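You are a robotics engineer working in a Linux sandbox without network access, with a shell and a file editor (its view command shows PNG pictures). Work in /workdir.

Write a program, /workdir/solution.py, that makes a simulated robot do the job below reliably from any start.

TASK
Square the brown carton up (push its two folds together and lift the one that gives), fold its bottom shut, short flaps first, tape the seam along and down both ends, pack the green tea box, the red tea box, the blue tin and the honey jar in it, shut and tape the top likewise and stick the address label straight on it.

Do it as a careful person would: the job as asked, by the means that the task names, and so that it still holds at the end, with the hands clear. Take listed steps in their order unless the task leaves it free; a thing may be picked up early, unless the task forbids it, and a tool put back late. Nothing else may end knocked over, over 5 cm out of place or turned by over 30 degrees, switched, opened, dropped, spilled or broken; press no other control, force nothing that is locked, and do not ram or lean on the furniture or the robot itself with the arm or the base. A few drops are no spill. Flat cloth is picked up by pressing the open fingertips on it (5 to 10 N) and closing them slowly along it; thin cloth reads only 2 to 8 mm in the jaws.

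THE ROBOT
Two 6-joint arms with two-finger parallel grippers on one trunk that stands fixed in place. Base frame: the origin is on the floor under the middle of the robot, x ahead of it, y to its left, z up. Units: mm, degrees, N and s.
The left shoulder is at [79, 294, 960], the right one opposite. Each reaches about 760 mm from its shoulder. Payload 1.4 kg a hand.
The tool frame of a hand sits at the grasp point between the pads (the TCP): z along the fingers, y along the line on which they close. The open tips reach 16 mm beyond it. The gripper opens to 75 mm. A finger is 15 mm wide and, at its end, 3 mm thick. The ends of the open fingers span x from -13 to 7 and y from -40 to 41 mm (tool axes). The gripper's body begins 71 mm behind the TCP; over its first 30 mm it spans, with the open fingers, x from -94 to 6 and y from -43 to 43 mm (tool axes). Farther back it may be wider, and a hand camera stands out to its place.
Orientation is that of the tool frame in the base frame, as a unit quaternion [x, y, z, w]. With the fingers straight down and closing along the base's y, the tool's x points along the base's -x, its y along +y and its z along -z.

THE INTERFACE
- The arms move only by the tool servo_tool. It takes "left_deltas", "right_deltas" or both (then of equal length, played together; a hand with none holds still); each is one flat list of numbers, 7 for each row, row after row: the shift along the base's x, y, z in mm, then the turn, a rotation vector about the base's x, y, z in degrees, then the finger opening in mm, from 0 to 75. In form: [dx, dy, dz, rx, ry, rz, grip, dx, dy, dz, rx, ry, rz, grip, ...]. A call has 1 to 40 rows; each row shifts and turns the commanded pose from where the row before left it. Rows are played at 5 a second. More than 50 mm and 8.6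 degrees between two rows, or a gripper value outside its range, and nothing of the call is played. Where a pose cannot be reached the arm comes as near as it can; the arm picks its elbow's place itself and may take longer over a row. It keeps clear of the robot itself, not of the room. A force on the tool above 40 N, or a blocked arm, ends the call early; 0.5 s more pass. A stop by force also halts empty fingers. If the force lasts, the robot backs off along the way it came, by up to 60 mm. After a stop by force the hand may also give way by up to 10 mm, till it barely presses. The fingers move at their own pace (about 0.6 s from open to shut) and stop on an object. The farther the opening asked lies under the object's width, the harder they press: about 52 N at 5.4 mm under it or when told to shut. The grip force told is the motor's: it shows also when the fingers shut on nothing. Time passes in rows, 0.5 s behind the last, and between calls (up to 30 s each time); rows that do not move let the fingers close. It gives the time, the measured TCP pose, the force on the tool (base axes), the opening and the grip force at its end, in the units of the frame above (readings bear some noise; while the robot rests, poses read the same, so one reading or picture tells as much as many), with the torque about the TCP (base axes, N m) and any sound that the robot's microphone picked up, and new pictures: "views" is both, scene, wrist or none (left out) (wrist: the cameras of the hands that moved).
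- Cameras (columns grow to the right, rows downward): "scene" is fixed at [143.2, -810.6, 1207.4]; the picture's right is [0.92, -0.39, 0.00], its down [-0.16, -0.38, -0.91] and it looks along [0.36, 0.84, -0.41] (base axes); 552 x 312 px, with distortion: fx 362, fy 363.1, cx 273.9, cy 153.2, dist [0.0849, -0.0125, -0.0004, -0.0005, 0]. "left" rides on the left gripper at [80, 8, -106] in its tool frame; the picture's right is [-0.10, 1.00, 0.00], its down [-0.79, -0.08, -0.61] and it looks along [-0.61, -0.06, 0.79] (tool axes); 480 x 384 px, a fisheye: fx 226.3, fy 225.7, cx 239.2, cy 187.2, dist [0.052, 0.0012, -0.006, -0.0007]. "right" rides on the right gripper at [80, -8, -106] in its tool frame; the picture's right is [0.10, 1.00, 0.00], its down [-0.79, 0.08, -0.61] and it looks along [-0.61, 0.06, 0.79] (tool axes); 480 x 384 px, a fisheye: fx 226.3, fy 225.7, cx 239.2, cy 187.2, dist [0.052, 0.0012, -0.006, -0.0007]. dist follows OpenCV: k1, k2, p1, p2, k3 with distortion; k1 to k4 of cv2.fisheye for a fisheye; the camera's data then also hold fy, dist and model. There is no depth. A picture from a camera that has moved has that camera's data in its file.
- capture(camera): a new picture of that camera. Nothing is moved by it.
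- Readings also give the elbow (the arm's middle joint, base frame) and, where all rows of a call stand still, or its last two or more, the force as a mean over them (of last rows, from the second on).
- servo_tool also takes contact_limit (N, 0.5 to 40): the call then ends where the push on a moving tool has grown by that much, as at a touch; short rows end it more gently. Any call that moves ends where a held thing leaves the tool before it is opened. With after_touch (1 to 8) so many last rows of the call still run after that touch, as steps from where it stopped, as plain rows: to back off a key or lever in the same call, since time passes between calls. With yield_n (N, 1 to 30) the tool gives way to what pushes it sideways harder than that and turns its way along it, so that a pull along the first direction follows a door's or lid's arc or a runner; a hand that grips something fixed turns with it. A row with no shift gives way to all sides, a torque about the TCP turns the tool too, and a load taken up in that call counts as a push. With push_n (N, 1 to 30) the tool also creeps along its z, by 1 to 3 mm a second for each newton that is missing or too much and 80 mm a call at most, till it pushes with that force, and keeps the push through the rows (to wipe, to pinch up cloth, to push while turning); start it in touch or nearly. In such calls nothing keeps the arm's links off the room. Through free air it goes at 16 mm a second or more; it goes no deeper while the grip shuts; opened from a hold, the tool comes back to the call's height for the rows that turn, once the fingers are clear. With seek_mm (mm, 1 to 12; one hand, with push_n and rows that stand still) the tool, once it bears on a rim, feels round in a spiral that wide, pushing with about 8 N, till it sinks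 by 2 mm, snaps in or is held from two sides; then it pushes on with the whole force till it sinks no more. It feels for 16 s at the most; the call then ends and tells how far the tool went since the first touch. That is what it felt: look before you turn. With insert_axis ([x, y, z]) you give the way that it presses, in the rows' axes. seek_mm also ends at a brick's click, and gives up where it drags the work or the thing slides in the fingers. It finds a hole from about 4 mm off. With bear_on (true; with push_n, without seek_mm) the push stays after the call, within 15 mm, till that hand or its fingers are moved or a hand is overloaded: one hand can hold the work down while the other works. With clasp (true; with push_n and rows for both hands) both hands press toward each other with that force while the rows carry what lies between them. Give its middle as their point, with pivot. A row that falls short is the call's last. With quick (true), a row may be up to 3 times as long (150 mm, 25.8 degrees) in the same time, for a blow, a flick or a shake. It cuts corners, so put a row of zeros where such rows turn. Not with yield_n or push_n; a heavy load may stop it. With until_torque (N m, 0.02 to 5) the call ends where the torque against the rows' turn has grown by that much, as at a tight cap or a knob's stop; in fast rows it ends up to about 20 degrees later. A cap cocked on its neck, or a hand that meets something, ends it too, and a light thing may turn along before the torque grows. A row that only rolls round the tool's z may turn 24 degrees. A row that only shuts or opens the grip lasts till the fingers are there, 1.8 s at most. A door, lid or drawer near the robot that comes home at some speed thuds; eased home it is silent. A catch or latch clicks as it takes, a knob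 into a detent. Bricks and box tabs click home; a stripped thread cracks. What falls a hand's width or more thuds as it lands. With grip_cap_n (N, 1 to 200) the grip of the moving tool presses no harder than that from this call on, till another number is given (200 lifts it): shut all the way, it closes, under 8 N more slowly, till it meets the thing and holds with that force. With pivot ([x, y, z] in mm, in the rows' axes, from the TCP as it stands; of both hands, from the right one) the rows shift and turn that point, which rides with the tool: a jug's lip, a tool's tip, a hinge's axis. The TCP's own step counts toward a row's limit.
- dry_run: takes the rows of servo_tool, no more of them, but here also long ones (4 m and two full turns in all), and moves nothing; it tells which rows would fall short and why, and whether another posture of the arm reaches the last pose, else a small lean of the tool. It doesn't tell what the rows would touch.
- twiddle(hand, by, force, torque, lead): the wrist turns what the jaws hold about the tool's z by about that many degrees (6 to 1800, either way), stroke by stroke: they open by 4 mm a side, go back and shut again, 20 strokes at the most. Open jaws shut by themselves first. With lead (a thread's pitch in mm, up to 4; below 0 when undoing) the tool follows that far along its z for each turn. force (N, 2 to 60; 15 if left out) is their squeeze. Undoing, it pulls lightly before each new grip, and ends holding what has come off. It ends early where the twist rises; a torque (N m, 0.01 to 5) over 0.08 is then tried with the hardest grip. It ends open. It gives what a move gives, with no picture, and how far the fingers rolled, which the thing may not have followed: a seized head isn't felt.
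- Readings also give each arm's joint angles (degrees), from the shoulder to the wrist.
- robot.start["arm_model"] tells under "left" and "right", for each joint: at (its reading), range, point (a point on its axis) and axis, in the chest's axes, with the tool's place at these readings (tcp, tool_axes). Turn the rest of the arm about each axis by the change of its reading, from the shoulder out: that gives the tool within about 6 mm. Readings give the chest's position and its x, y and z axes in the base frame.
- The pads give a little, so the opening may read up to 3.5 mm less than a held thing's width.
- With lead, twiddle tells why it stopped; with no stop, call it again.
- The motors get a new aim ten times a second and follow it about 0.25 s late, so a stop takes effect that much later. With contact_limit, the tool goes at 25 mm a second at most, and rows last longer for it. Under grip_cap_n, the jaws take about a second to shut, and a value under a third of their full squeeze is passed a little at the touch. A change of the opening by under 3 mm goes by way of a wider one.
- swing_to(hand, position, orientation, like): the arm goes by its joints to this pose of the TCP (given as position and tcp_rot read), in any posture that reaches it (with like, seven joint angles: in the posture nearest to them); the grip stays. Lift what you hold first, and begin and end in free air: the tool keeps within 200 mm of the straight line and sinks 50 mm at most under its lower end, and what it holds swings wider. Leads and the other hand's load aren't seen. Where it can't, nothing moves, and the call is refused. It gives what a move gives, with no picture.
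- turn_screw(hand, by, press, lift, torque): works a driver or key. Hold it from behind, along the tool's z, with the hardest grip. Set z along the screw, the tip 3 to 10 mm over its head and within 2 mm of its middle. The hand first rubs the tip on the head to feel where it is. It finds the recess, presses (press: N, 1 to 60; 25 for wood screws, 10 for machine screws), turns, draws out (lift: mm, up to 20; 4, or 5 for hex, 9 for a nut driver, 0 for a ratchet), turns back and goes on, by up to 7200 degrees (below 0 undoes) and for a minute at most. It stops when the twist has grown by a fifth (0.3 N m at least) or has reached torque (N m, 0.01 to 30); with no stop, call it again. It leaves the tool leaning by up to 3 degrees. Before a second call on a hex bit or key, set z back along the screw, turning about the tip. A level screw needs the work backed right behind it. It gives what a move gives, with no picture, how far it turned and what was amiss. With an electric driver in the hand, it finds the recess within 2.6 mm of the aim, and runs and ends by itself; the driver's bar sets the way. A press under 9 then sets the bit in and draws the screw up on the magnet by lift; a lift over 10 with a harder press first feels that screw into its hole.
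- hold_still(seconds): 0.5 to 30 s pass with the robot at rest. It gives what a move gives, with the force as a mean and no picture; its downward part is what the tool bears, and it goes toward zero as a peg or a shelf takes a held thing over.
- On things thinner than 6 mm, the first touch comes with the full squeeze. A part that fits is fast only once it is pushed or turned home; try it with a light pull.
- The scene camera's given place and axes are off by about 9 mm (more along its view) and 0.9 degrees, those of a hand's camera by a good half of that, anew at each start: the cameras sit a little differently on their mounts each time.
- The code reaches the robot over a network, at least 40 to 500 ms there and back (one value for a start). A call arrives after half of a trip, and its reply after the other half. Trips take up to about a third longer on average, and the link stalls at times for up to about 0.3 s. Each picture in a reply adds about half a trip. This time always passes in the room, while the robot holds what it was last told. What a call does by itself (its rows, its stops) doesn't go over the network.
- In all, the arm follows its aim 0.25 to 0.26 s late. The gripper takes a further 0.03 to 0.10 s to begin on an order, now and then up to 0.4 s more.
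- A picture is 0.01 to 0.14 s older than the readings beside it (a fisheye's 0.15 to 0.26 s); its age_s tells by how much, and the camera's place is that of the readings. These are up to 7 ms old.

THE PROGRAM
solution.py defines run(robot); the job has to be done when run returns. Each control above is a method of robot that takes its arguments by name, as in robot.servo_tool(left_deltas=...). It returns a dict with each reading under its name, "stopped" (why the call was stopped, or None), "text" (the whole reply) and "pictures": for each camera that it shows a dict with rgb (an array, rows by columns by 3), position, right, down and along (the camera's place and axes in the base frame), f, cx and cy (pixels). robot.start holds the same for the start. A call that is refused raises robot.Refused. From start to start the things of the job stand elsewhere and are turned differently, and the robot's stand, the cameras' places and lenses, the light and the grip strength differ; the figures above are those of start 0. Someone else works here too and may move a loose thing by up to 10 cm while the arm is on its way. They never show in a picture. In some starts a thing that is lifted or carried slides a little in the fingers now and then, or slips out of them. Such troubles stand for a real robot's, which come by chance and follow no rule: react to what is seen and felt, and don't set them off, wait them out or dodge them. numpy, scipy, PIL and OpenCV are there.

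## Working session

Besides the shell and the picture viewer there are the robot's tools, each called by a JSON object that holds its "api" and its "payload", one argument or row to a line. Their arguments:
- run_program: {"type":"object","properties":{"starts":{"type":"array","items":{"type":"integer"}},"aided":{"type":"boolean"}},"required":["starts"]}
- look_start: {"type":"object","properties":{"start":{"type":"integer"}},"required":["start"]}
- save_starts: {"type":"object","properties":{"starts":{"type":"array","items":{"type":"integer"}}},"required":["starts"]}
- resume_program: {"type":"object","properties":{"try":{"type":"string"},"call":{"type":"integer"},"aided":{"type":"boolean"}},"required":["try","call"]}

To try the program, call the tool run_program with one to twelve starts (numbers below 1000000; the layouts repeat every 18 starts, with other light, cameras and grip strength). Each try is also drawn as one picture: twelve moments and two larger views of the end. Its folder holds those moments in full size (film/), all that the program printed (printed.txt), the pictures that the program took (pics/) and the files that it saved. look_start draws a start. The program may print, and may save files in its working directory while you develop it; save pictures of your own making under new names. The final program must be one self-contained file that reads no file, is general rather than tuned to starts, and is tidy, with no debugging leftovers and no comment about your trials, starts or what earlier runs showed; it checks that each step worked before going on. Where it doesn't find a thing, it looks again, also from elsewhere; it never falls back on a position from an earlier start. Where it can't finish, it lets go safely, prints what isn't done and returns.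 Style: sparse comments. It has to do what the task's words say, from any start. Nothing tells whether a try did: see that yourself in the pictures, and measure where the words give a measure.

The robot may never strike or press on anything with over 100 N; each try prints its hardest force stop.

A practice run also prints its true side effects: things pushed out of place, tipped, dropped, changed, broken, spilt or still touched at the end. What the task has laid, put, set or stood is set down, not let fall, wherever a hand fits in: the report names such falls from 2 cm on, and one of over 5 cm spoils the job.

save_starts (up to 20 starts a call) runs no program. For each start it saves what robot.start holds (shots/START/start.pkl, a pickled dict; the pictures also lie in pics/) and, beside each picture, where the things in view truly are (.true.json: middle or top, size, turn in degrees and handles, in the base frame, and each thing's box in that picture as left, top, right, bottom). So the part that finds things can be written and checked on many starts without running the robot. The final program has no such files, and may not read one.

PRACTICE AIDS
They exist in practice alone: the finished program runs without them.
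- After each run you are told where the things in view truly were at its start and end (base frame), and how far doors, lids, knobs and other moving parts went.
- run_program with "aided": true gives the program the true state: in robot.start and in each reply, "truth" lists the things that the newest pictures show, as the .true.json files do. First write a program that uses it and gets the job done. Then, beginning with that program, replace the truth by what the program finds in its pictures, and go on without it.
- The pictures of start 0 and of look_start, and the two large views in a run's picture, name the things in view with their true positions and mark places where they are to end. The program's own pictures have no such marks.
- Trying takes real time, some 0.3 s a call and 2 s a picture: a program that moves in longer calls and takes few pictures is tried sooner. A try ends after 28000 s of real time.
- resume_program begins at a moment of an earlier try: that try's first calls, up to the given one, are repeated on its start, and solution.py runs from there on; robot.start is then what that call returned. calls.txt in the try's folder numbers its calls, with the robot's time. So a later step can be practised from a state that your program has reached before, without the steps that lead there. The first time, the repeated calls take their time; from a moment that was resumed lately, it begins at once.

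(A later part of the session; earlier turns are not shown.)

```bash
cd /workdir && cat src/carton.py
```

```text
def tips(attitudes, point=TIP):
    return pose(R=np.array(attitudes)) @ pose(-np.asarray(point, float))


def lifted(T, height):
    return pose(height * Z) @ T


END = {'left': LEFT, 'right': RIGHT}
PINS = tips([axes([0.35, sd(tilt), -cd(tilt)], -X) for tilt in range(28, 41, 2)])
HOOKS = tips([axes([-sd(28), lean, -cd(28)], -Y) for lean in (0, -0.15, 0.15, -0.3, 0.3)], TIP - 39 * Y)
FORKS = {h: tips([turn(X, roll) @ axes(s * X, Y) @ turn(Y, lean) for roll in range(0, 360, 15) for lean in range(-50, 41, 5)])
         for h, s in SIDE.items()}
PINCHES = {s: pose(R=np.array([turn(Y, s * lean) @ axes(-Z, c * X) for lean in range(0, 115, 5) for c in (1, -1)])) for s in (1, -1)}
STRIP = np.array([22.0, -125.0, 4.0])
FOOT = grid((-85, 85), (-55, 55), [0])
BENCH = np.array([412.0, -170.0, -54.0])


def ground(carton):
    """Frame on the table under the middle of the lying carton's front wall."""
    return pose([*at(carton.T, carton.wall(FRONT)[:3, 3])[:2], TABLE], turn(Z, carton.state[3]))


def on_fold(skew):
    """Where the hooked fingertip is as the right fold rises, and its force, in the ground frame."""
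    risen = min(1.0, skew / 30.0)
    out, up = np.array([cd(skew), 0, sd(skew)]), np.array([-sd(skew), 0, cd(skew)])
    return pose([110, -102, 5 * risen - 2] + (150 - 10 * risen) * out - 4 * risen * up), 2.5 * risen * up - 5 * (1 - risen) * X


def on_flap(carton, k, angle, off=0.0, aside=0.0):
    """A frame with the carton's axes on the outside of a short flap, and the way into the flap."""
    H = carton.T @ carton.hinge(k, angle)
    return pose(at(H, [0, 4.5 + off, 59]) + aside * carton.T[:3, 1], carton.T[:3, :3]), -H[:3, 1]


class Folder(Finder):
    """Squares, moves and folds the carton."""

    def inspect(self, *guesses, flaps=3.0):
        spread = [12.0, 12.0, 2.0, 5.0, 4.0] + [flaps] * 4 + [2.0] * 4
        return self.review(guesses or [self.carton], HANDS, spread, 0.55, 380.0)

    def spot(self, wish, shapes, foot, probes=(), sway=(120.0, 120.0, 25.0), front=0.0):
        """An x, y and heading near those wished that leaves the shapes clear, the foot on the table and the
        probes of (hand, tool pose, opening) within reach; all are given for x, y and heading 0."""
        P = np.vstack([at(T, prism.rim[::2]) for shape in shapes for T, prism in shape.parts()])
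        boxes, best = self.boxes(shapes[0].name, 'table'), wish
        for scale in (1.2, 0.3, 0.08):
            tried = best + grid(*[np.linspace(-scale, scale, n) for n in (9, 9, 7)]) * sway
            M = pose(tried * [1, 1, 0], turn(Z, tried[:, 2]))
            put = lambda points: points @ np.swapaxes(M[:, :3, :3], 1, 2) + M[:, None, :3, 3]
            cost = (((tried - wish) / sway) ** 2).sum(1) + squeeze((put(foot)[..., 0].min(1) - max(self.edge, front)) / 20.0)
            cost += sum(squeeze(gaps(put(P), [b]).min(1) / 15.0) for b in boxes)
            for h, T, grip in probes:
                q, margin = self.arm[h].solve(M @ T)
                cost += strain(margin) + squeeze(self.arm[h].clearance(q, grip, boxes[1:]))
            best = tried[cost.argmin()]
        return best

    def clasp(self, stages, frame, force, choices, grips, liking):
        """Plans pressing the carton between both hands through the stages; gives the cost and the deed."""
        stances = {}
        for h in HANDS:
            marks = [(frame(h, c, 0.0), SIDE[h] * force * c.T[:3, 0], c.boxes() + [TOP]) for c in stages]
            stances[h] = self.stance(h, marks, grips[h], choices[h], lambda R: liking(h, R), swing=not grips[h],
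                                     without=('carton', 'table'))

        def aims(h, k, off=0.0, push=0.0):
            return stances[h](frame(h, stages[k], off), SIDE[h] * push * stages[k].T[:3, 0], k / last)

        def deed():
            for h in HANDS:
                stances[h].approach(aims(h, 0, 20.0), aims(h, 0, 9.0))
            self.move(6.0, **{h: [aims(h, 0), aims(h, 0, push=force)] for h in HANDS})
            self.move(10.0, **{h: [aims(h, k, push=force) for k in range(1, len(stages))] for h in HANDS})
            self.move(6.0, **{h: [aims(h, last, off) for off in (0.0, 9.0, 22.0)] for h in HANDS})
            self.things['carton'] = stages[-1]
            self.inspect(stages[-1], stages[0])

        last = len(stages) - 1
        return sum(s.cost for s in stances.values()), deed

    def stages(self, place, lift):
        stages = [self.carton.placed(*p) for p in np.linspace(self.carton.place, place, 5)[[0, *range(5), 4]]]
        for stage in stages[1:-1]:
            stage.state[2] += lift
        return stages

    def slides(self, place):
        """Ways of sliding the flat carton by its two folds."""
        for v in (-100, -50, 0, 50):
            def frame(h, carton, off, v=v):
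                return ground(carton) @ pose([75 - SIDE[h] * (189 + min(off, 9.0)), v, 2 * max(off, 9.0) - 19])
            yield self.clasp(self.stages(place, 0.0), frame, 3.0, dict.fromkeys(HANDS, POINTING), dict.fromkeys(HANDS, 0),
                             lambda h, R: 3 * (1 + R[:, 2, 2]) + 0.5 * np.abs(R[:, 0, 0]) + abs(v) / 500)

    def carries(self, place):
        """Ways of carrying the carton by its end walls; to roll it, one hand's spread fingers turn it."""
        rolled = abs(place[3] - self.carton.roll) > 1.0
        stages = self.stages(place, 18.0 if rolled else 10.0)
        up = -12.0 * self.carton.reversed().closed if rolled else 25.0
        for driver in HANDS if rolled else [None]:
            def frame(h, carton, off, driver=driver):
                T = carton.T @ pose([-SIDE[h] * (116.5 + off), 0, up])
                return T if h == driver else pose(T[:3, 3], turn(Z, carton.state[3]))
            yield self.clasp(stages, frame, 4.5 if rolled else 4.0, {h: FORKS[h] if h == driver else POINTING for h in HANDS},
                             {h: 70 * (h == driver) for h in HANDS}, lambda h, R: 1 - SIDE[h] * R[:, 0, 2])

    def make_room(self):
        """Slides the flat carton to where it can be opened."""
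        carton = self.carton
        flat = carton.placed(0, 0, 0, 90.0)
        F = ground(flat)
        probes = [('left', F @ pose(STRIP) @ PINS[2], 0), ('right', F @ pose(8 * X) @ on_fold(0)[0] @ HOOKS[0], 75)]
        shapes = [flat, flat.sheared(60), flat.sheared(128)]
        goal = self.spot(carton.place[:3], shapes, at(F, [STRIP]), probes, front=270.0)
        if np.abs((goal - carton.place[:3]) * [1, 1, 3]).max() > 10.0:
            min(self.slides([*goal, 90.0]), key=lambda plan: plan[0])[1]()

    def pin(self):
        """Sets the left fingertip on the strip by which the lower layer's flap outreaches the upper one's."""
        strip = ground(self.carton) @ pose(STRIP)
        marks = [(strip @ pose(-8 * Y), -8 * Z, self.carton.sheared(a).boxes() + [TOP]) for a in (30, 45, 60, 90)]
        stance = self.stance('left', marks, 0, PINS, lambda R: -R[:, 1, 2], without=('carton', 'table'))
        aims = lambda y, z, force=0.0: stance(strip @ pose([0, y, z]), -force * Z)
        felt = lambda: -stance.lag(strip) @ strip[:3, 1:3]
        stance.approach(aims(-11, 25), aims(-11, 8))
        self.move(6.0, left=[aims(-11, 0), aims(-11, 0, 8)])
        edge, floor, height = 0.0, felt()[1] - 2.3, 5.0
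        for _ in range(4):
            self.move(8.0, left=[self.q['left'], aims(edge - 10, floor + height + 4)])
            self.settle(left=aims(edge - 9, floor + height))
            self.move(3.0, left=[aims(edge + 2, floor + height), aims(edge + 5, floor)])
            self.move(6.0, left=aims(edge + 5, floor + 3, 8))
            y, z = felt() - [0, floor + 2.3]
            self.show('pin %.1f %.1f %.1f' % (floor, y, z), [])
            if 2.0 < z < 6.5:
                break
            edge, height = (y + 2, height + 1.5) if z < 4.0 else (y - 2, height - 2.0)
        return stance

    def erect(self):
        """Holds the lower layer at its left, pushes the right fold toward it, lifts that and leans the walls over."""
        carton = self.carton
        F, first = ground(carton), carton.state[SKEW] * (carton.state[SKEW] > 8.0)
        R, strip = F[:3, :3], F @ pose(STRIP)
        hook = self.stance('right', [(F @ pose(8 * X) @ on_fold(a)[0], -2 * R[:, 0], []) for a in (0, 30, 60, 90, 135)], 75, HOOKS,
                           lambda R: np.abs(R[:, 1, 2]), without=('carton', 'table'))
        arc = lambda a, force=None: hook(F @ on_fold(a)[0], R @ (on_fold(a)[1] if force is None else force))
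        self.park('right')
        pin = self.pin()
        outside = F @ pose(11 * X) @ on_fold(first)[0]
        hook.approach(hook(outside, back=35.0), hook(outside, back=8.0))
        self.move(5.0, right=[hook(outside), arc(first)])
        reached = first
        for skew in [a for a in (0, 15, 30, 50, 70, 95, 118) if a >= first]:
            self.move(8.0, right=[arc(a) for a in np.linspace(reached, skew, 6)[1:]])
            reached = skew
            self.show('arc %d %s %s' % (skew, hook.lag(F @ on_fold(skew)[0]) @ R, pin.lag(strip) @ R), [])
            if np.linalg.norm(hook.lag(F @ on_fold(skew)[0])) > (40.0 if skew else 16.0):
                break
        else:
            self.move(5.0, right=arc(reached, [-1.5, 0, -4]))
            self.withdraw('left')
            self.things['carton'] = carton.sheared(reached)
            self.park('left')
            self.move(4.0, right=[arc(a, [-1, 0, -4]) for a in range(120, 151, 5)])
            self.wait(16.0)
            self.show('held', ['right'], K=F)
            self.move(6.0, right=[arc(a, np.array([-1, 0, -4]) * max(0, a - 110) / 30) for a in range(140, 79, -10)])
        self.withdraw(*HANDS if reached < 118 else ['right'])
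        self.things['carton'] = carton.sheared(90.0)
        self.inspect(*[carton.sheared(a) for a in sorted((2.1, 12, 25, 40, 55, 72, 90), key=lambda a: abs(a - 0.75 * reached))])

    def square(self):
        for _ in range(5):
            if self.carton.state[SKEW] < 8.0:
                self.make_room()
            self.erect()
            if self.carton.state[SKEW] > 83.0:
                return
        raise Failed('the carton does not stay square')

    def bench(self, carton, low=False):
        """Where the carton is to stand: in line with the left arm, but turned from the stand for low work near it."""
        wish = goal = BENCH
        for _ in range(2):
            goal = self.spot(wish, [carton.placed(0, 0, 0, carton.roll)], FOOT, sway=(80.0, 60.0, 8.0))
            wish = [*BENCH[:2], heading(goal[:2] - [60, 300]) - low * np.clip(0.3 * (BENCH[0] + 5.0 - goal[0]), 0.0, 16.0)]
        return goal

    def roll(self, by):
        """Rolls the carton a quarter turn about its length, as far toward its bench as is easy."""
        before, roll = self.carton.place[:3], self.carton.roll + by
        shapes = [self.carton.placed(0, 0, 0, a) for a in (roll, roll - by / 2)]
        bench, plans = self.bench(shapes[0]), []
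        for share in (1.0, 0.5, 0.0):
            goal = self.spot(before + share * (bench - before), shapes, FOOT)
            plans += [(cost + 1.5 * (1 - share), deed) for cost, deed in self.carries([*goal, roll])]
        min(plans, key=lambda plan: plan[0])[1]()
        if self.carton.roll != roll:
            raise Failed('the carton did not roll over')

    def align(self):
        for _ in range(3):
            goal = self.bench(self.carton, self.carton.closed)
            if np.abs((goal - self.carton.place[:3]) * [1, 1, 3]).max() < 14.0:
                break
            next(self.carries([*goal, 0.0]))[1]()

    def fold_ends(self):
        """Folds both short flaps in at once; they spring back half way."""
        carton, stances, rivals = self.carton, {}, None
        angle = lambda h, t: carton.state[5 + END[h]] * (1 - t) + 95.0 * t
        for h in HANDS[::-1]:
            marks = [(T, 3.7 * way, carton.folded({END[g]: angle(g, t) for g in HANDS}).boxes())
                     for t in np.linspace(0, 1, 5) for T, way in [on_flap(carton, END[h], angle(h, t))]]
            stances[h] = self.stance(h, marks, 0, liking=lambda R: 1 + SIDE[h] * R[:, 0, 0], rivals=rivals, swing=True)
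            rivals = stances[h].shapes(marks)

        def aims(h, t, force=0.0, off=0.0):
            T, way = on_flap(carton, END[h], angle(h, t), off)
            return stances[h](T, force * way, t)

        for h in HANDS:
            stances[h].approach(aims(h, 0, off=20.0), aims(h, 0, off=8.0))
        force = dict.fromkeys(HANDS, 2.2)
        for t in [*np.linspace(0.08, 1, 8), 1]:
            self.move(8.0, **{h: aims(h, t, force[h]) for h in HANDS})
            force = {h: np.clip(force[h] + stances[h].lack(*on_flap(carton, END[h], angle(h, t))), 0, 8) for h in HANDS}
        self.show('ends %s' % np.array(list(force.values())))
        if max(force.values()) > 7.9:
            raise Failed('a short flap does not fold')
        self.move(10.0, **{h: [aims(h, t, force[h] * max(0, 2.5 * t - 1.5)) for t in np.linspace(1, 0.5, 6)]
                           + [aims(h, 0.5, off=20.0)] for h in HANDS})
        self.things['carton'] = carton.folded({LEFT: 52.0, RIGHT: 45.0})

    def brace(self):
        """Sets the left fingertip against the left wall; gives its aim for a force on the carton to be met."""
        T = self.carton.T @ pose([-116.5, 0, 10])
        stance = self.stance('left', [(T, 3 * T[:3, 0], self.carton.boxes())], 0, liking=lambda R: 2 - 2 * R[:, 0, 2])
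        stance.approach(stance(T @ pose(-20 * X)), stance(T @ pose(-8 * X)))
        return lambda force: stance(T, 0.8 * max(0.0, -force @ T[:3, 0]) * T[:3, 0])

    def tuck(self, k, last, aside=0.0, swept=(), brace=None):
        """Presses a short flap far in with the right hand and stays there; gives the deed of letting go."""
        carton, first = self.carton, min(self.carton.state[5 + k] - 7.0, 75.0)

        def press(angle, force, off=0.0):
            T, way = on_flap(carton, k, angle, off, aside)
            return T, force * (2.0 * way - Z) / (2.0 - way[2])

        def go(*steps):
            self.move(8.0, right=[aims(*step) for step in steps], **({'left': [brace(press(*step)[1]) for step in steps]} if brace else {}))

        def let_go():
            go(*[(a, force * max(0, a + 40 - last) / 50, 3.0) for a in np.linspace(last, 85, 6)], (75, 0, 25.0))

        marks = [(*press(a, 3.5), [*carton.folded({k: a}).boxes(), *swept]) for a in np.linspace(first, last, 5)]
        marks[0] = (*press(first, 0.0, 15.0), marks[0][2])
        stance = self.stance('right', marks, 0, liking=lambda R: 1 + R[:, 2, 2], rivals=[self.shape('left')], swing=True)
        aims = lambda angle, *how: stance(*press(angle, *how), (angle - first) / (last - first))
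        stance.approach(aims(first, 0, 15.0), aims(first, 0, 8.0))
        force = 2.5
        go((first, 0), (first + 15, 1.5))
        for angle in [*np.arange(90, last, 12), last, last]:
            go((angle, force))
            force = np.clip(force + stance.lack(*on_flap(carton, k, angle, 0.0, aside)), 0, 7)
        self.show('deep %.1f' % force, ['right'])
        self.things['carton'] = carton.folded({k: 88.0})
        return let_go

    def twist(self, k):
        """Pinches a long flap at its left end and creases it, so that it stays half shut."""
        carton, end = self.carton, 1 if k == FRONT else -1
        frame = lambda angle: carton.T @ carton.hinge(k, angle) @ pose([102 * end, 0, 65])
        rest, plans = [b for i, b in enumerate(carton.boxes()) if i != k], []
        for last in (78, 70, 63):
            angles = np.linspace(carton.state[5 + k], last, 13)
            marks = [(frame(a), -5 * Z, rest) for a in angles[::3]]
            plans.append((self.stance('left', marks, 3, PINCHES[end], rivals=[self.shape('right')]), angles, last))
        stance, angles, last = min(plans, key=lambda plan: plan[0].cost - plan[2] / 20)
        stance.grip = 36.0
        stance.approach(stance(frame(angles[0]), back=45.0))
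        self.move(10.0, left=stance(frame(angles[0])))
        held = self.jaws('left', 0.0) > 1.0
        if held:
            self.move(8.0, left=[stance(frame(a), -5 * Z) for a in angles])
            self.wait(8.0)
            self.show('twist %.1f %s' % (self.now['left_opening'], stance.lag(frame(last))), [])
            held = np.linalg.norm(stance.lag(frame(last))) < 25.0
            self.move(8.0, left=[stance(frame(last * (0.6 + 0.08 * force)), -force * Z) for force in (4.5, 3, 1.5, 0)])
            self.things['carton'] = carton.folded({k: 0.58 * last})
        self.jaws('left', 24.0)
        self.withdraw('left', back=45.0)
        if not held:
            raise Failed('a long flap does not fold')

    def shut(self):
        self.align()
        self.fold_ends()
        let_go = self.tuck(LEFT, 150.0, brace=self.brace())
        self.wait(9.0)
        let_go()
        self.withdraw('left')
        self.inspect(flaps=8.0)
        self.show('tucked %s' % self.carton.state[4:9], [])
        self.park('left')
        let_go = self.tuck(RIGHT, 104.0, 22.0, [self.carton.folded({FRONT: a}).boxes()[FRONT] for a in (25, 50, 78)])
        self.twist(FRONT)
        let_go()
        self.park('right')
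        self.twist(BACK)
        self.inspect(self.carton.folded({RIGHT: 88.0}), flaps=8.0)
```

```bash
cd /workdir && cat src/cam.py src/find.py
```

```text
CARD_RGB = np.array([160.0, 127.0, 89.0])
COLOURS = {  # hue, its half range, least and most saturation, least and most brightness
    TEAL: (180, 60, 0.025, 0.3, 45, 210),
    CARD: (-57, 13, 0.27, 0.56, 28, 300),
    GREEN: (-135, 27, 0.13, 2.0, 20, 300),
    RED: (-8, 22, 0.22, 2.0, 30, 300),
    GOLD: (-84, 19, 0.2, 2.0, 85, 300),
    BLUE: (125, 28, 0.17, 2.0, 12, 150),
    WHITE: (0, 999, -1.0, 0.17, 165, 300),
    DARK: (0, 999, -1.0, 0.12, 1, 88),
    TAPE: (-63, 14, 0.55, 2.0, 35, 300),
}


def likeness(rgb, colour):
    hue, half, pale, deep, dim, bright = COLOURS[colour]
    r, g, b = np.moveaxis(np.log(rgb + 10.0), -1, 0)
    tint, depth, light = heading([r - g, b - g]), np.hypot(r - g, b - g), np.log(rgb.max(-1) + 1.0)
    inside = np.min([(half - np.abs(wrap(tint - hue))) / 8.0, (depth - pale) / 0.05, (deep - depth) / 0.05,
                     (light - np.log(dim)) / 0.25, (np.log(bright) - light) / 0.25], 0)
    glare = 0.6 * (rgb.min(-1) > 190) * (colour in (GREEN, RED, GOLD))
    return np.maximum(np.clip(0.5 + inside, 0, 1), glare).astype(np.float32)


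def sample(image, px):
    flat = px.reshape(-1, px.shape[-2], 2).astype(np.float32)
    found = [cv2.remap(image, flat[k:k + 30000], None, cv2.INTER_LINEAR) for k in range(0, len(flat), 30000)]
    return np.concatenate(found).reshape(px.shape[:-1] + image.shape[2:])


class View:
    """A picture from a hand's fisheye; clear marks where it shows something other than the robot."""

    def __init__(self, pic, arm, q, balls, radii):
        self.arm, self.q = arm, q
        self.raw = cv2.GaussianBlur(np.asarray(pic['rgb'], np.float32), (0, 0), 0.6)
        self.f = np.array([pic['f'], pic['fy']], float)
        self.c = np.array([pic['cx'], pic['cy']], float)
        self.k = np.r_[pic['dist'][::-1], 1.0]
        R = Rot.from_matrix(np.column_stack([pic['right'], pic['down'], pic['along']])).as_matrix()
        self.lens = inv(chain(arm.hand, q)[0]) @ pose(pic['position'], R)
        self.T = self.place()
        rows, columns = self.raw.shape[:2]
        px = np.stack(np.meshgrid(np.arange(1.5, columns, 4), np.arange(1.5, rows, 4)), -1)
        way = balls - self.T[:3, 3]
        far = np.linalg.norm(way, axis=1)
        seen = far > radii + 45.0
        hidden = (self.rays(px) @ way[seen].T > np.sqrt(far[seen] ** 2 - (radii[seen] + 7.0) ** 2)).any(-1)
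        clear = ~hidden & (np.linalg.norm(px - self.c, axis=-1) < 1.08 * self.f[0]) & (px[..., 1] < 0.72 * rows)
        clear = cv2.erode(clear.astype(np.float32), None, borderValue=0)
        self.clear = cv2.resize(clear, (columns, rows), interpolation=cv2.INTER_NEAREST)

    def place(self):
        return self.arm.tool(self.q) @ self.lens @ self.arm.mount

    @property
    def rgb(self):
        return self.raw * self.arm.gain

    def project(self, P):
        p = at(inv(self.T), P)
        r = np.hypot(p[..., 0], p[..., 1]) + 1e-9
        a = np.minimum(np.arctan2(r, p[..., 2]), 1.6)
        return p[..., :2] * (a * np.polyval(self.k, a * a) / r)[..., None] * self.f + self.c

    def rays(self, px):
        d = (px - self.c) / self.f
        a = bent = np.linalg.norm(d, axis=-1, keepdims=True) + 1e-9
        for _ in range(6):
            a = bent / np.polyval(self.k, a * a)
        return np.concatenate([d / bent * np.sin(a), np.cos(a)], -1) @ self.T[:3, :3].T

    def rims(self, parts, others, inset):
        """Unhidden points on the rims of the faces turned to the camera, with the directions out of and along
        the rim, their parts and colours, and whether the same colour lies behind them."""
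        eye, found = self.T[:3, 3], [np.zeros((0, 11))]
        for k, (T, prism) in enumerate(parts):
            facing = unit(at(inv(T), eye) - prism.corners.mean(0))[2]
            if prism.colour is not None and abs(facing) > 0.2:
                P = at(T, prism.rim + Z * (prism.high if facing > 0 else prism.low))
                out = prism.out @ T[:3, :3].T
                found.append(np.column_stack([P, out, np.cross(T[:3, 2], out), np.full((len(P), 2), (k, prism.colour))]))
        P, out, along, tags = np.split(np.vstack(found), [3, 6, 9], 1)
        part, colour = tags.T.astype(int)
        rays = P + np.array([0.0, -inset, inset])[:, None, None] * out - eye
        far = np.linalg.norm(rays, axis=-1)
        depth = np.array([prism.cast(at(inv(T), eye), rays / far[..., None] @ T[:3, :3]) for T, prism in [*parts, *others]])
        met = np.array([prism.colour for _, prism in [*parts, *others]])[depth.argmin(0)]
        behind, own = depth.min(0) - far, depth.argmin(0) == part
        alike = np.isfinite(behind[2]) & (met[2] == colour) & ~own[2]
        keep = (behind[0] > -1.5) & own[1] & (behind[2] > np.where(alike, 8.0, -12.0))
        return [a[keep] for a in (P, out, along, part, colour, alike)]

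    def edges(self, parts, others, reach):
        """For rim points of the parts, the edge that the picture shows within reach pixels."""
        rims = self.rims(parts, others, 3.0)
        shown = sample(self.clear, self.project(rims[0])) > 0.9 if len(rims[0]) else []
        P, out, along, part, colour, alike = [a[shown] for a in rims]
        px = self.project(P)
        normal = (self.project(P + along) - px)[:, ::-1] * [1, -1]
        normal *= np.sign(((self.project(P + out) - px) * normal).sum(1))[:, None] / (np.hypot(*normal.T)[:, None] + 1e-9)
        if not len(P):
            return P, px, normal, part, np.zeros(0, bool)
        s = np.arange(-reach - 4.0, reach + 4.1, 0.5)
        rgb = sample(self.rgb, px[:, None] + s[:, None] * normal[:, None])
        slope = gaussian_filter1d(rgb, 1.6, axis=1, order=1)
        slope = np.linalg.norm(slope - 0.6 * slope.mean(-1, keepdims=True), axis=-1)
        like = np.zeros(slope.shape)
        for c in np.unique(colour):
            like[colour == c] = gaussian_filter1d(likeness(rgb[colour == c], c), 2.0, axis=1)
        score = np.sqrt(slope) * np.roll(like, 5, 1) * (1.0 - np.where(alike, 0.2, 0.8)[:, None] * np.roll(like, -6, 1))
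        score *= (slope >= np.roll(slope, 1, 1)) & (slope > np.roll(slope, -1, 1)) & (np.abs(s) <= reach)
        i, k = np.arange(len(P)), (score * (1.0 - 0.5 * (s / reach) ** 2)).argmax(1).clip(1, len(s) - 2)
        a, b, c = slope[i, k - 1], slope[i, k], slope[i, k + 1]
        off = s[k] + 0.25 * np.clip((a - c) / (a - 2 * b + c - 1e-6), -1, 1)
        return P, px + off[:, None] * normal, normal, part, (score[i, k] > 0.6) & (b > 1.8)


def motions(frames, count, step=0.05):
    """How frames move in the base frame with each of count numbers."""
    back = inv(frames(np.zeros(count)))
    return np.array([(frames(step * e) @ back - np.eye(4))[..., :3, :] / step for e in np.eye(count)])


def fit(views, things, spreads, others=(), reaches=(12, 7, 4, 2.5), arms=()):
    """Lays the things' edges on those in the pictures, trimming the named arms too.

    Returns for each thing the share and the number of its rim points in sight that then lie on an edge.
    """
    owners = [*things, *arms]
    spreads = [np.array(s, float) for s in spreads] + [DOUBT] * len(arms)
    free = [np.flatnonzero(s) for s in spreads]
    ends = np.cumsum([0] + [len(f) for f in free])
    means = [t.state.copy() for t in things] + [USUAL] * len(arms)
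    x = np.concatenate([((o.state - m)[f] / s[f]) for o, m, s, f in zip(owners, means, spreads, free)])
    hiding = [part for thing in others for part in thing.parts()]

    def nudged(n, d=0.0):
        state = means[n].copy()
        state[free[n]] += (x[ends[n]:ends[n + 1]] + d) * spreads[n][free[n]]
        owners[n].state = state
        return owners[n]

    for reach in reaches:
        moves = [motions(lambda d: np.array([T for T, _ in nudged(n, d).parts()]), len(free[n]), 0.01) for n in range(len(things))]
        lists = [nudged(n).parts() for n in range(len(things))]
        first = np.cumsum([0] + [len(parts) for parts in lists])
        rows, misses, whose, good = [], [], [], []
        for view in views:
            P, found, normal, part, ok = view.edges(sum(lists, []), hiding, reach)
            px = view.project(P)
            slope = ((view.project(P + np.eye(3)[:, None]) - px) * normal).sum(-1).T
            P = np.column_stack([P, np.ones(len(P))])
            J, owner = np.zeros((len(P), len(x))), np.searchsorted(first, part, 'right') - 1
            for n, move in enumerate(moves):
                m = owner == n
                J[m, ends[n]:ends[n + 1]] = np.einsum('pa,jpab,pb->pj', slope[m], move[:, part[m] - first[n]], P[m])
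            if view.arm in arms:
                n = owners.index(view.arm)
                move = motions(lambda d: nudged(n, d) and view.place(), len(free[n]), 0.01)
                J[:, ends[n]:ends[n + 1]] = -np.einsum('pa,jab,pb->pj', slope, move, P)
                nudged(n)
            rows.append(J), misses.append(((px - found) * normal).sum(1)), whose.append(owner), good.append(ok)
        J, miss, whose, good = map(np.concatenate, (rows, misses, whose, good))
        step = np.zeros(len(x))
        for scale in np.geomspace(reach, 0.25 * reach, 6):
            weight = good / (1.0 + ((miss + J @ step) / scale) ** 2) / (1.0 + 0.25 * reach) ** 2
            step = -np.linalg.solve((J.T * weight) @ J + np.eye(len(x)), (J.T * weight) @ miss + x)
        x += step
        for n in range(len(owners)):
            nudged(n)
        for view in views:
            view.T = view.place()
    close = good & (np.abs(miss + J @ step) < 1.6)
    fit.last = (J, miss + J @ step, good, x, np.concatenate([np.full(len(r), k) for k, r in enumerate(rows)]), whose)
    return [(close[whose == n].sum() / ((whose == n).sum() + 3.0), close[whose == n].sum()) for n in range(len(things))]


def search(views, thing, xs, ys, turns, inset, taken):
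    """Shifts and turns the thing to where its colours best fill its outline, and tells how well they do."""
    shifts = grid(xs, ys, [0.0], turns)
    centre, parts = thing.state[:3], thing.parts()
    R = turn(Z, shifts[:, 3])
    total, count = np.zeros(len(shifts)), np.zeros(len(shifts))
    for view in views:
        P, out, _, _, colour, alike = view.rims(parts, (), inset)
        P, out, colour = [a[~alike][::1 + (~alike).sum() // 50] for a in (P, out, colour)]
        for c in np.unique(colour):
            probes = np.vstack([P[colour == c] + s * inset * out[colour == c] for s in (-1, 1)]) - centre
            image = np.dstack([cv2.GaussianBlur(likeness(view.rgb, c), (0, 0), 1.5), view.clear])
            seen = sample(image, view.project(probes @ np.swapaxes(R, 1, 2) + (centre + shifts[:, :3])[:, None]))
            inner, outer = np.split(seen, 2, 1)
            weight = inner[..., 1] * outer[..., 1] / len(P)
            total += (weight * inner[..., 0] * (1.0 - 0.8 * outer[..., 0])).sum(1)
            count += weight.sum(1)
    score = total / (count + 0.25 + 0.05 * len(views))
    for spot in taken:
        score *= np.linalg.norm(centre[:2] + shifts[:, :2] - spot, axis=1) > 40.0
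    thing.state = thing.state + np.pad(shifts[score.argmax()], (0, len(thing.state) - 4))
    return score.max()


PARK = np.array([-25.0, 5.0, 85.0, 75.0, 90.0, 0.0])
UNSEEN = [STAND, MAST, box(np.eye(4), [0, -2000, 0], [2000, 2000, 830]),
          box(pose([500, -280, TABLE], turn(Y, 36)), [0, -330, 0], [100, 330, 340])]
OVERVIEW = {'left': [(600, 30), (600, 230), (450, 340), (310, 230), (330, 30)], 'right': [(470, -620), (620, -300), (400, -200)]}
GAUGING = {  # postures that tell the joints' errors apart while the middle of the table is in view
    'left': [(49, 40, 68, 71, 77, -85), (46, 43, 75, 44, 47, -98), (26, 38, 124, -51, 16, -101), (19, 25, 146, -69, 22, -100),
             (23, -12, 139, -10, 47, -68), (50, 2, 132, -17, 84, 7), (20, 25, 142, -53, 42, 96), (52, 14, 126, -25, 71, 84),
             (48, 61, 41, 58, 84, 44), (10, 50, 69, 74, 53, 14)],
    'right': [(37, 49, 73, 79, 139, 11), (35, 45, 63, 78, 97, 53), (36, 10, 132, 2, 134, 99), (51, 5, 145, -2, 147, -9),
              (41, 4, 141, 35, 118, -101), (-18, 47, 58, 78, 60, -88), (-32, -3, 140, 9, 30, -97), (-49, 28, 124, 66, 25, -33),
              (-26, -23, 121, 70, 32, 3), (-37, 39, 90, 80, 67, -20)]}
WHERE = {  # the hand that sees it best, the middle and half range of x, y and heading, and the search's grain
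    'carton': ('right', (430, -240, -90), (230, 230, 45), 20),
    'leaflet': ('right', (630, -260, -90), (190, 230, 20), 16),
    'tape gun': ('right', (510, -570, 10), (270, 230, 60), 11),
    'label feeder': ('left', (590, 90, -90), (280, 280, 50), 14),
    'green tea box': ('left', (480, 120, 0), (320, 330, 90), 13),
    'red tea box': ('left', (480, 120, 0), (320, 330, 90), 13),
    'blue tin': ('left', (480, 120, 0), (320, 330, 0), 5),
    'honey jar': ('left', (480, 120, 0), (320, 330, 0), 5),
}


def slack(thing):
    return [15.0, 15.0, 0.0, 6.0 * (thing.name not in GOODS[2:])]


def balance(views, carton):
    """Sets each camera's gains by the colour of the flat carton."""
    P = at(carton.T, grid(range(-140, 141, 20), [4], range(-80, 81, 20)))
    for arm in {view.arm for view in views}:
        rgb = np.vstack([sample(v.raw, v.project(P))[sample(v.clear, v.project(P)) > 0.9] for v in views if v.arm is arm])
        if len(rgb) > 30:
            arm.gain = np.float32(CARD_RGB / np.median(rgb, 0))


def shown(views, P, colour):
    """How much each point looks like the colour in the views that have it."""
    like = seen = 0.0
    for view in views:
        px = view.project(P)
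        like = like + sample(view.clear, px) * likeness(sample(view.rgb, px), colour)
        seen = seen + sample(view.clear, px)
    return like / (seen + 0.01)


class Finder(Rig):
    """Keeps track of the things on the table."""

    def __init__(self, robot):
        super().__init__(robot)
        self.things, self.edge, self.idle = {}, None, {}

    @property
    def carton(self):
        return self.things['carton']

    def others(self, *names):
        return [thing for name, thing in self.things.items() if name not in names]

    def boxes(self, *without):
        if self.edge is None:
            return UNSEEN
        return [STAND, MAST] + [TOP] * ('table' not in without) + [b for thing in self.others(*without) for b in thing.boxes()]

    def park(self, *hands):
        for h in hands:
            if np.abs(self.aim[h] - PARK).max() > 0.1:
                self.travel(h, PARK)

    def travel(self, h, goal, grip=None, **options):
        """Moves the other hand out of the way first, if it is idle and in the way."""
        goal, rest = goal if np.ndim(goal) == 1 else self.reach(h, goal), other(h)
        if self.aim[rest] is self.idle.get(rest):
            if self.arm[h].clearance(np.linspace(self.aim[h], goal, 12)[4:], 75.0, [], other=self.shape(rest)).min() < 4.0:
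                self.idle = {}
                self.park(rest)
        super().travel(h, goal, grip, **options)

    def view(self, h):
        shapes = [self.shape(hand) for hand in HANDS]
        return View(self.now['pictures'][h], self.arm[h], self.q[h], *map(np.concatenate, zip(*shapes)))

    def look(self, h, target, distance=280.0, towards=Z):
        self.travel(h, self.vantage(h, target, distance, towards))
        self.jaws(h, 75.0, views='wrist')
        self.idle[h] = self.aim[h]
        return self.view(h)

    def locate(self, views, thing, ranges, grain):
        """Searches round where the thing is thought to be, coarsely and then finely."""
        size = max(np.linalg.norm(at(T, prism.corners)[:, :2] - thing.state[:2], axis=1).max() for T, prism in thing.parts())
        steps = np.array([grain, grain, np.degrees(1.5 * grain / size)])
        taken = [t.state[:2] for t in self.others(thing.name) if t.name in GOODS and thing.name in GOODS]
        for fineness in (1.0, 0.4):
            tried = [np.linspace(-r, r, 1 + 2 * int(np.ceil(r / s / fineness))) for r, s in zip(ranges, steps)]
            score = search(views, thing, *tried, max(4.0, 0.8 * fineness * grain), taken)
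            ranges = np.minimum(ranges, 1.6 * steps)
        return score

    def find(self, name, views):
        """Searches the thing's whole part of the table, with more pictures from other sides if need be."""
        h, (x, y, yaw), ranges, grain = WHERE[name]
        views = [view for view in views if view.arm.hand == h or name in ('carton', 'leaflet')]
        for side in (None, -0.5 * X + 0.4 * Y, -0.5 * X - 0.4 * Y):
            if side is not None:
                self.park(other(h))
                views = [self.look(h, [*spot, TABLE], 330.0, Z + side) for spot in OVERVIEW[h]]
            thing = Carton(x, y, yaw) if name == 'carton' else Thing(name, [x, y, TABLE, yaw])
            if views and self.locate(views, thing, ranges, grain) > (0.38 if name in GOODS else 0.24):
                self.things[name] = thing
                return thing
        raise Failed(f'the {name} is not to be seen')

    def match(self, views, guesses, spread, enough):
        """The first of the guesses that can be fitted to the pictures, near where it stands or else farther off."""
        name, tried = guesses[0].name, []
        grain, turns = (WHERE[name][3], WHERE[name][2][2]) if name in WHERE else (12, 45)
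        for ranges in (None, (30, 30, min(turns, 10)), (120, 120, turns)):
            for guess in guesses:
                thing = guess.changed(guess.state)
                if ranges:
                    self.locate(views, thing, ranges, grain)
                share, count = fit(views, [thing], [spread], self.others(name), (14, 9, 6, 4, 2.5))[0]
                tried.append((share * (count >= 7), thing))
                if tried[-1][0] > enough + 0.2:
                    return thing
        share, thing = max(tried, key=lambda t: t[0])
        return thing if share > enough else None

    def review(self, guesses, hands, spread=None, enough=0.4, distance=230.0):
        """Looks at a thing again, from elsewhere if need be, and notes how it stands now."""
        name, centre = guesses[0].name, guesses[0].state[:3]
        for wider, side in ((1.0, -0.2 * X), (1.4, -0.6 * X), (1.4, 0.3 * X)):
            views = []
            for h in sorted(hands, key=lambda h: np.linalg.norm(self.tool(h)[:3, 3] - centre)):
                for lean in ([0.6 * SIDE[h]] if len(hands) > 1 else [0.4, -0.2]):
                    views.append(self.look(h, centre, wider * distance, Z + side + lean * Y))
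            thing = self.match(views, guesses, spread or slack(guesses[0]), enough)
            if thing:
                self.things[name] = thing
                return thing
        raise Failed(f'the {name} is not where it should be')

    def unmoved(self, h, name, enough=0.4):
        """Looks from where the hand hovers, notes the thing's place and tells whether that is much as before."""
        before = self.things[name]
        self.jaws(h, self.grip[h], views='wrist')
        thing = self.match([self.view(h)], [before], slack(before), enough)
        if thing and np.abs(thing.state - before.state).max() < 8.0:
            self.things[name] = thing
            return True
        self.review([thing or before], [h], enough=enough)
        return False

    def survey(self):
        """Finds everything, and gauges both arms on it."""
        high, views, arms = [self.view(h) for h in HANDS], [], list(self.arm.values())
        for h in HANDS:
            self.park(other(h))
            high += [self.look(h, [*spot, TABLE], 330.0) for spot in OVERVIEW[h]]
            for q in GAUGING[h]:
                self.travel(h, np.array(q, float), views='wrist', rest=2, step=40.0)
                views.append(self.view(h))
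        views += high
        carton = self.find('carton', high)
        for used, reaches in ((high, (25, 18, 12, 8)), (views, (20, 14, 9, 6, 4))):
            balance(views, carton)
            fit(used, [carton], [slack(carton)], (), reaches, arms)
        balance(views, carton)
        for name in list(WHERE)[1:]:
            self.find(name, high)
        things, leaflet = self.others('leaflet'), self.things['leaflet']
        if fit(views, things, [slack(t) for t in things], [leaflet], (7, 4, 2.5, 2.5), arms)[0][0] < 0.6:
            raise Failed('the pictures of the carton do not agree')
        fit(views, [leaflet], [slack(leaflet)], things, (10, 6, 4))
        xs = np.arange(100.0, 520.0, 4.0)
        teal = shown(high, grid(xs, range(-500, 201, 10), [TABLE]), TEAL).reshape(len(xs), -1).mean(1)
        self.edge = xs[np.argmin(np.cumsum(teal - 0.4 * teal.max()))]
```

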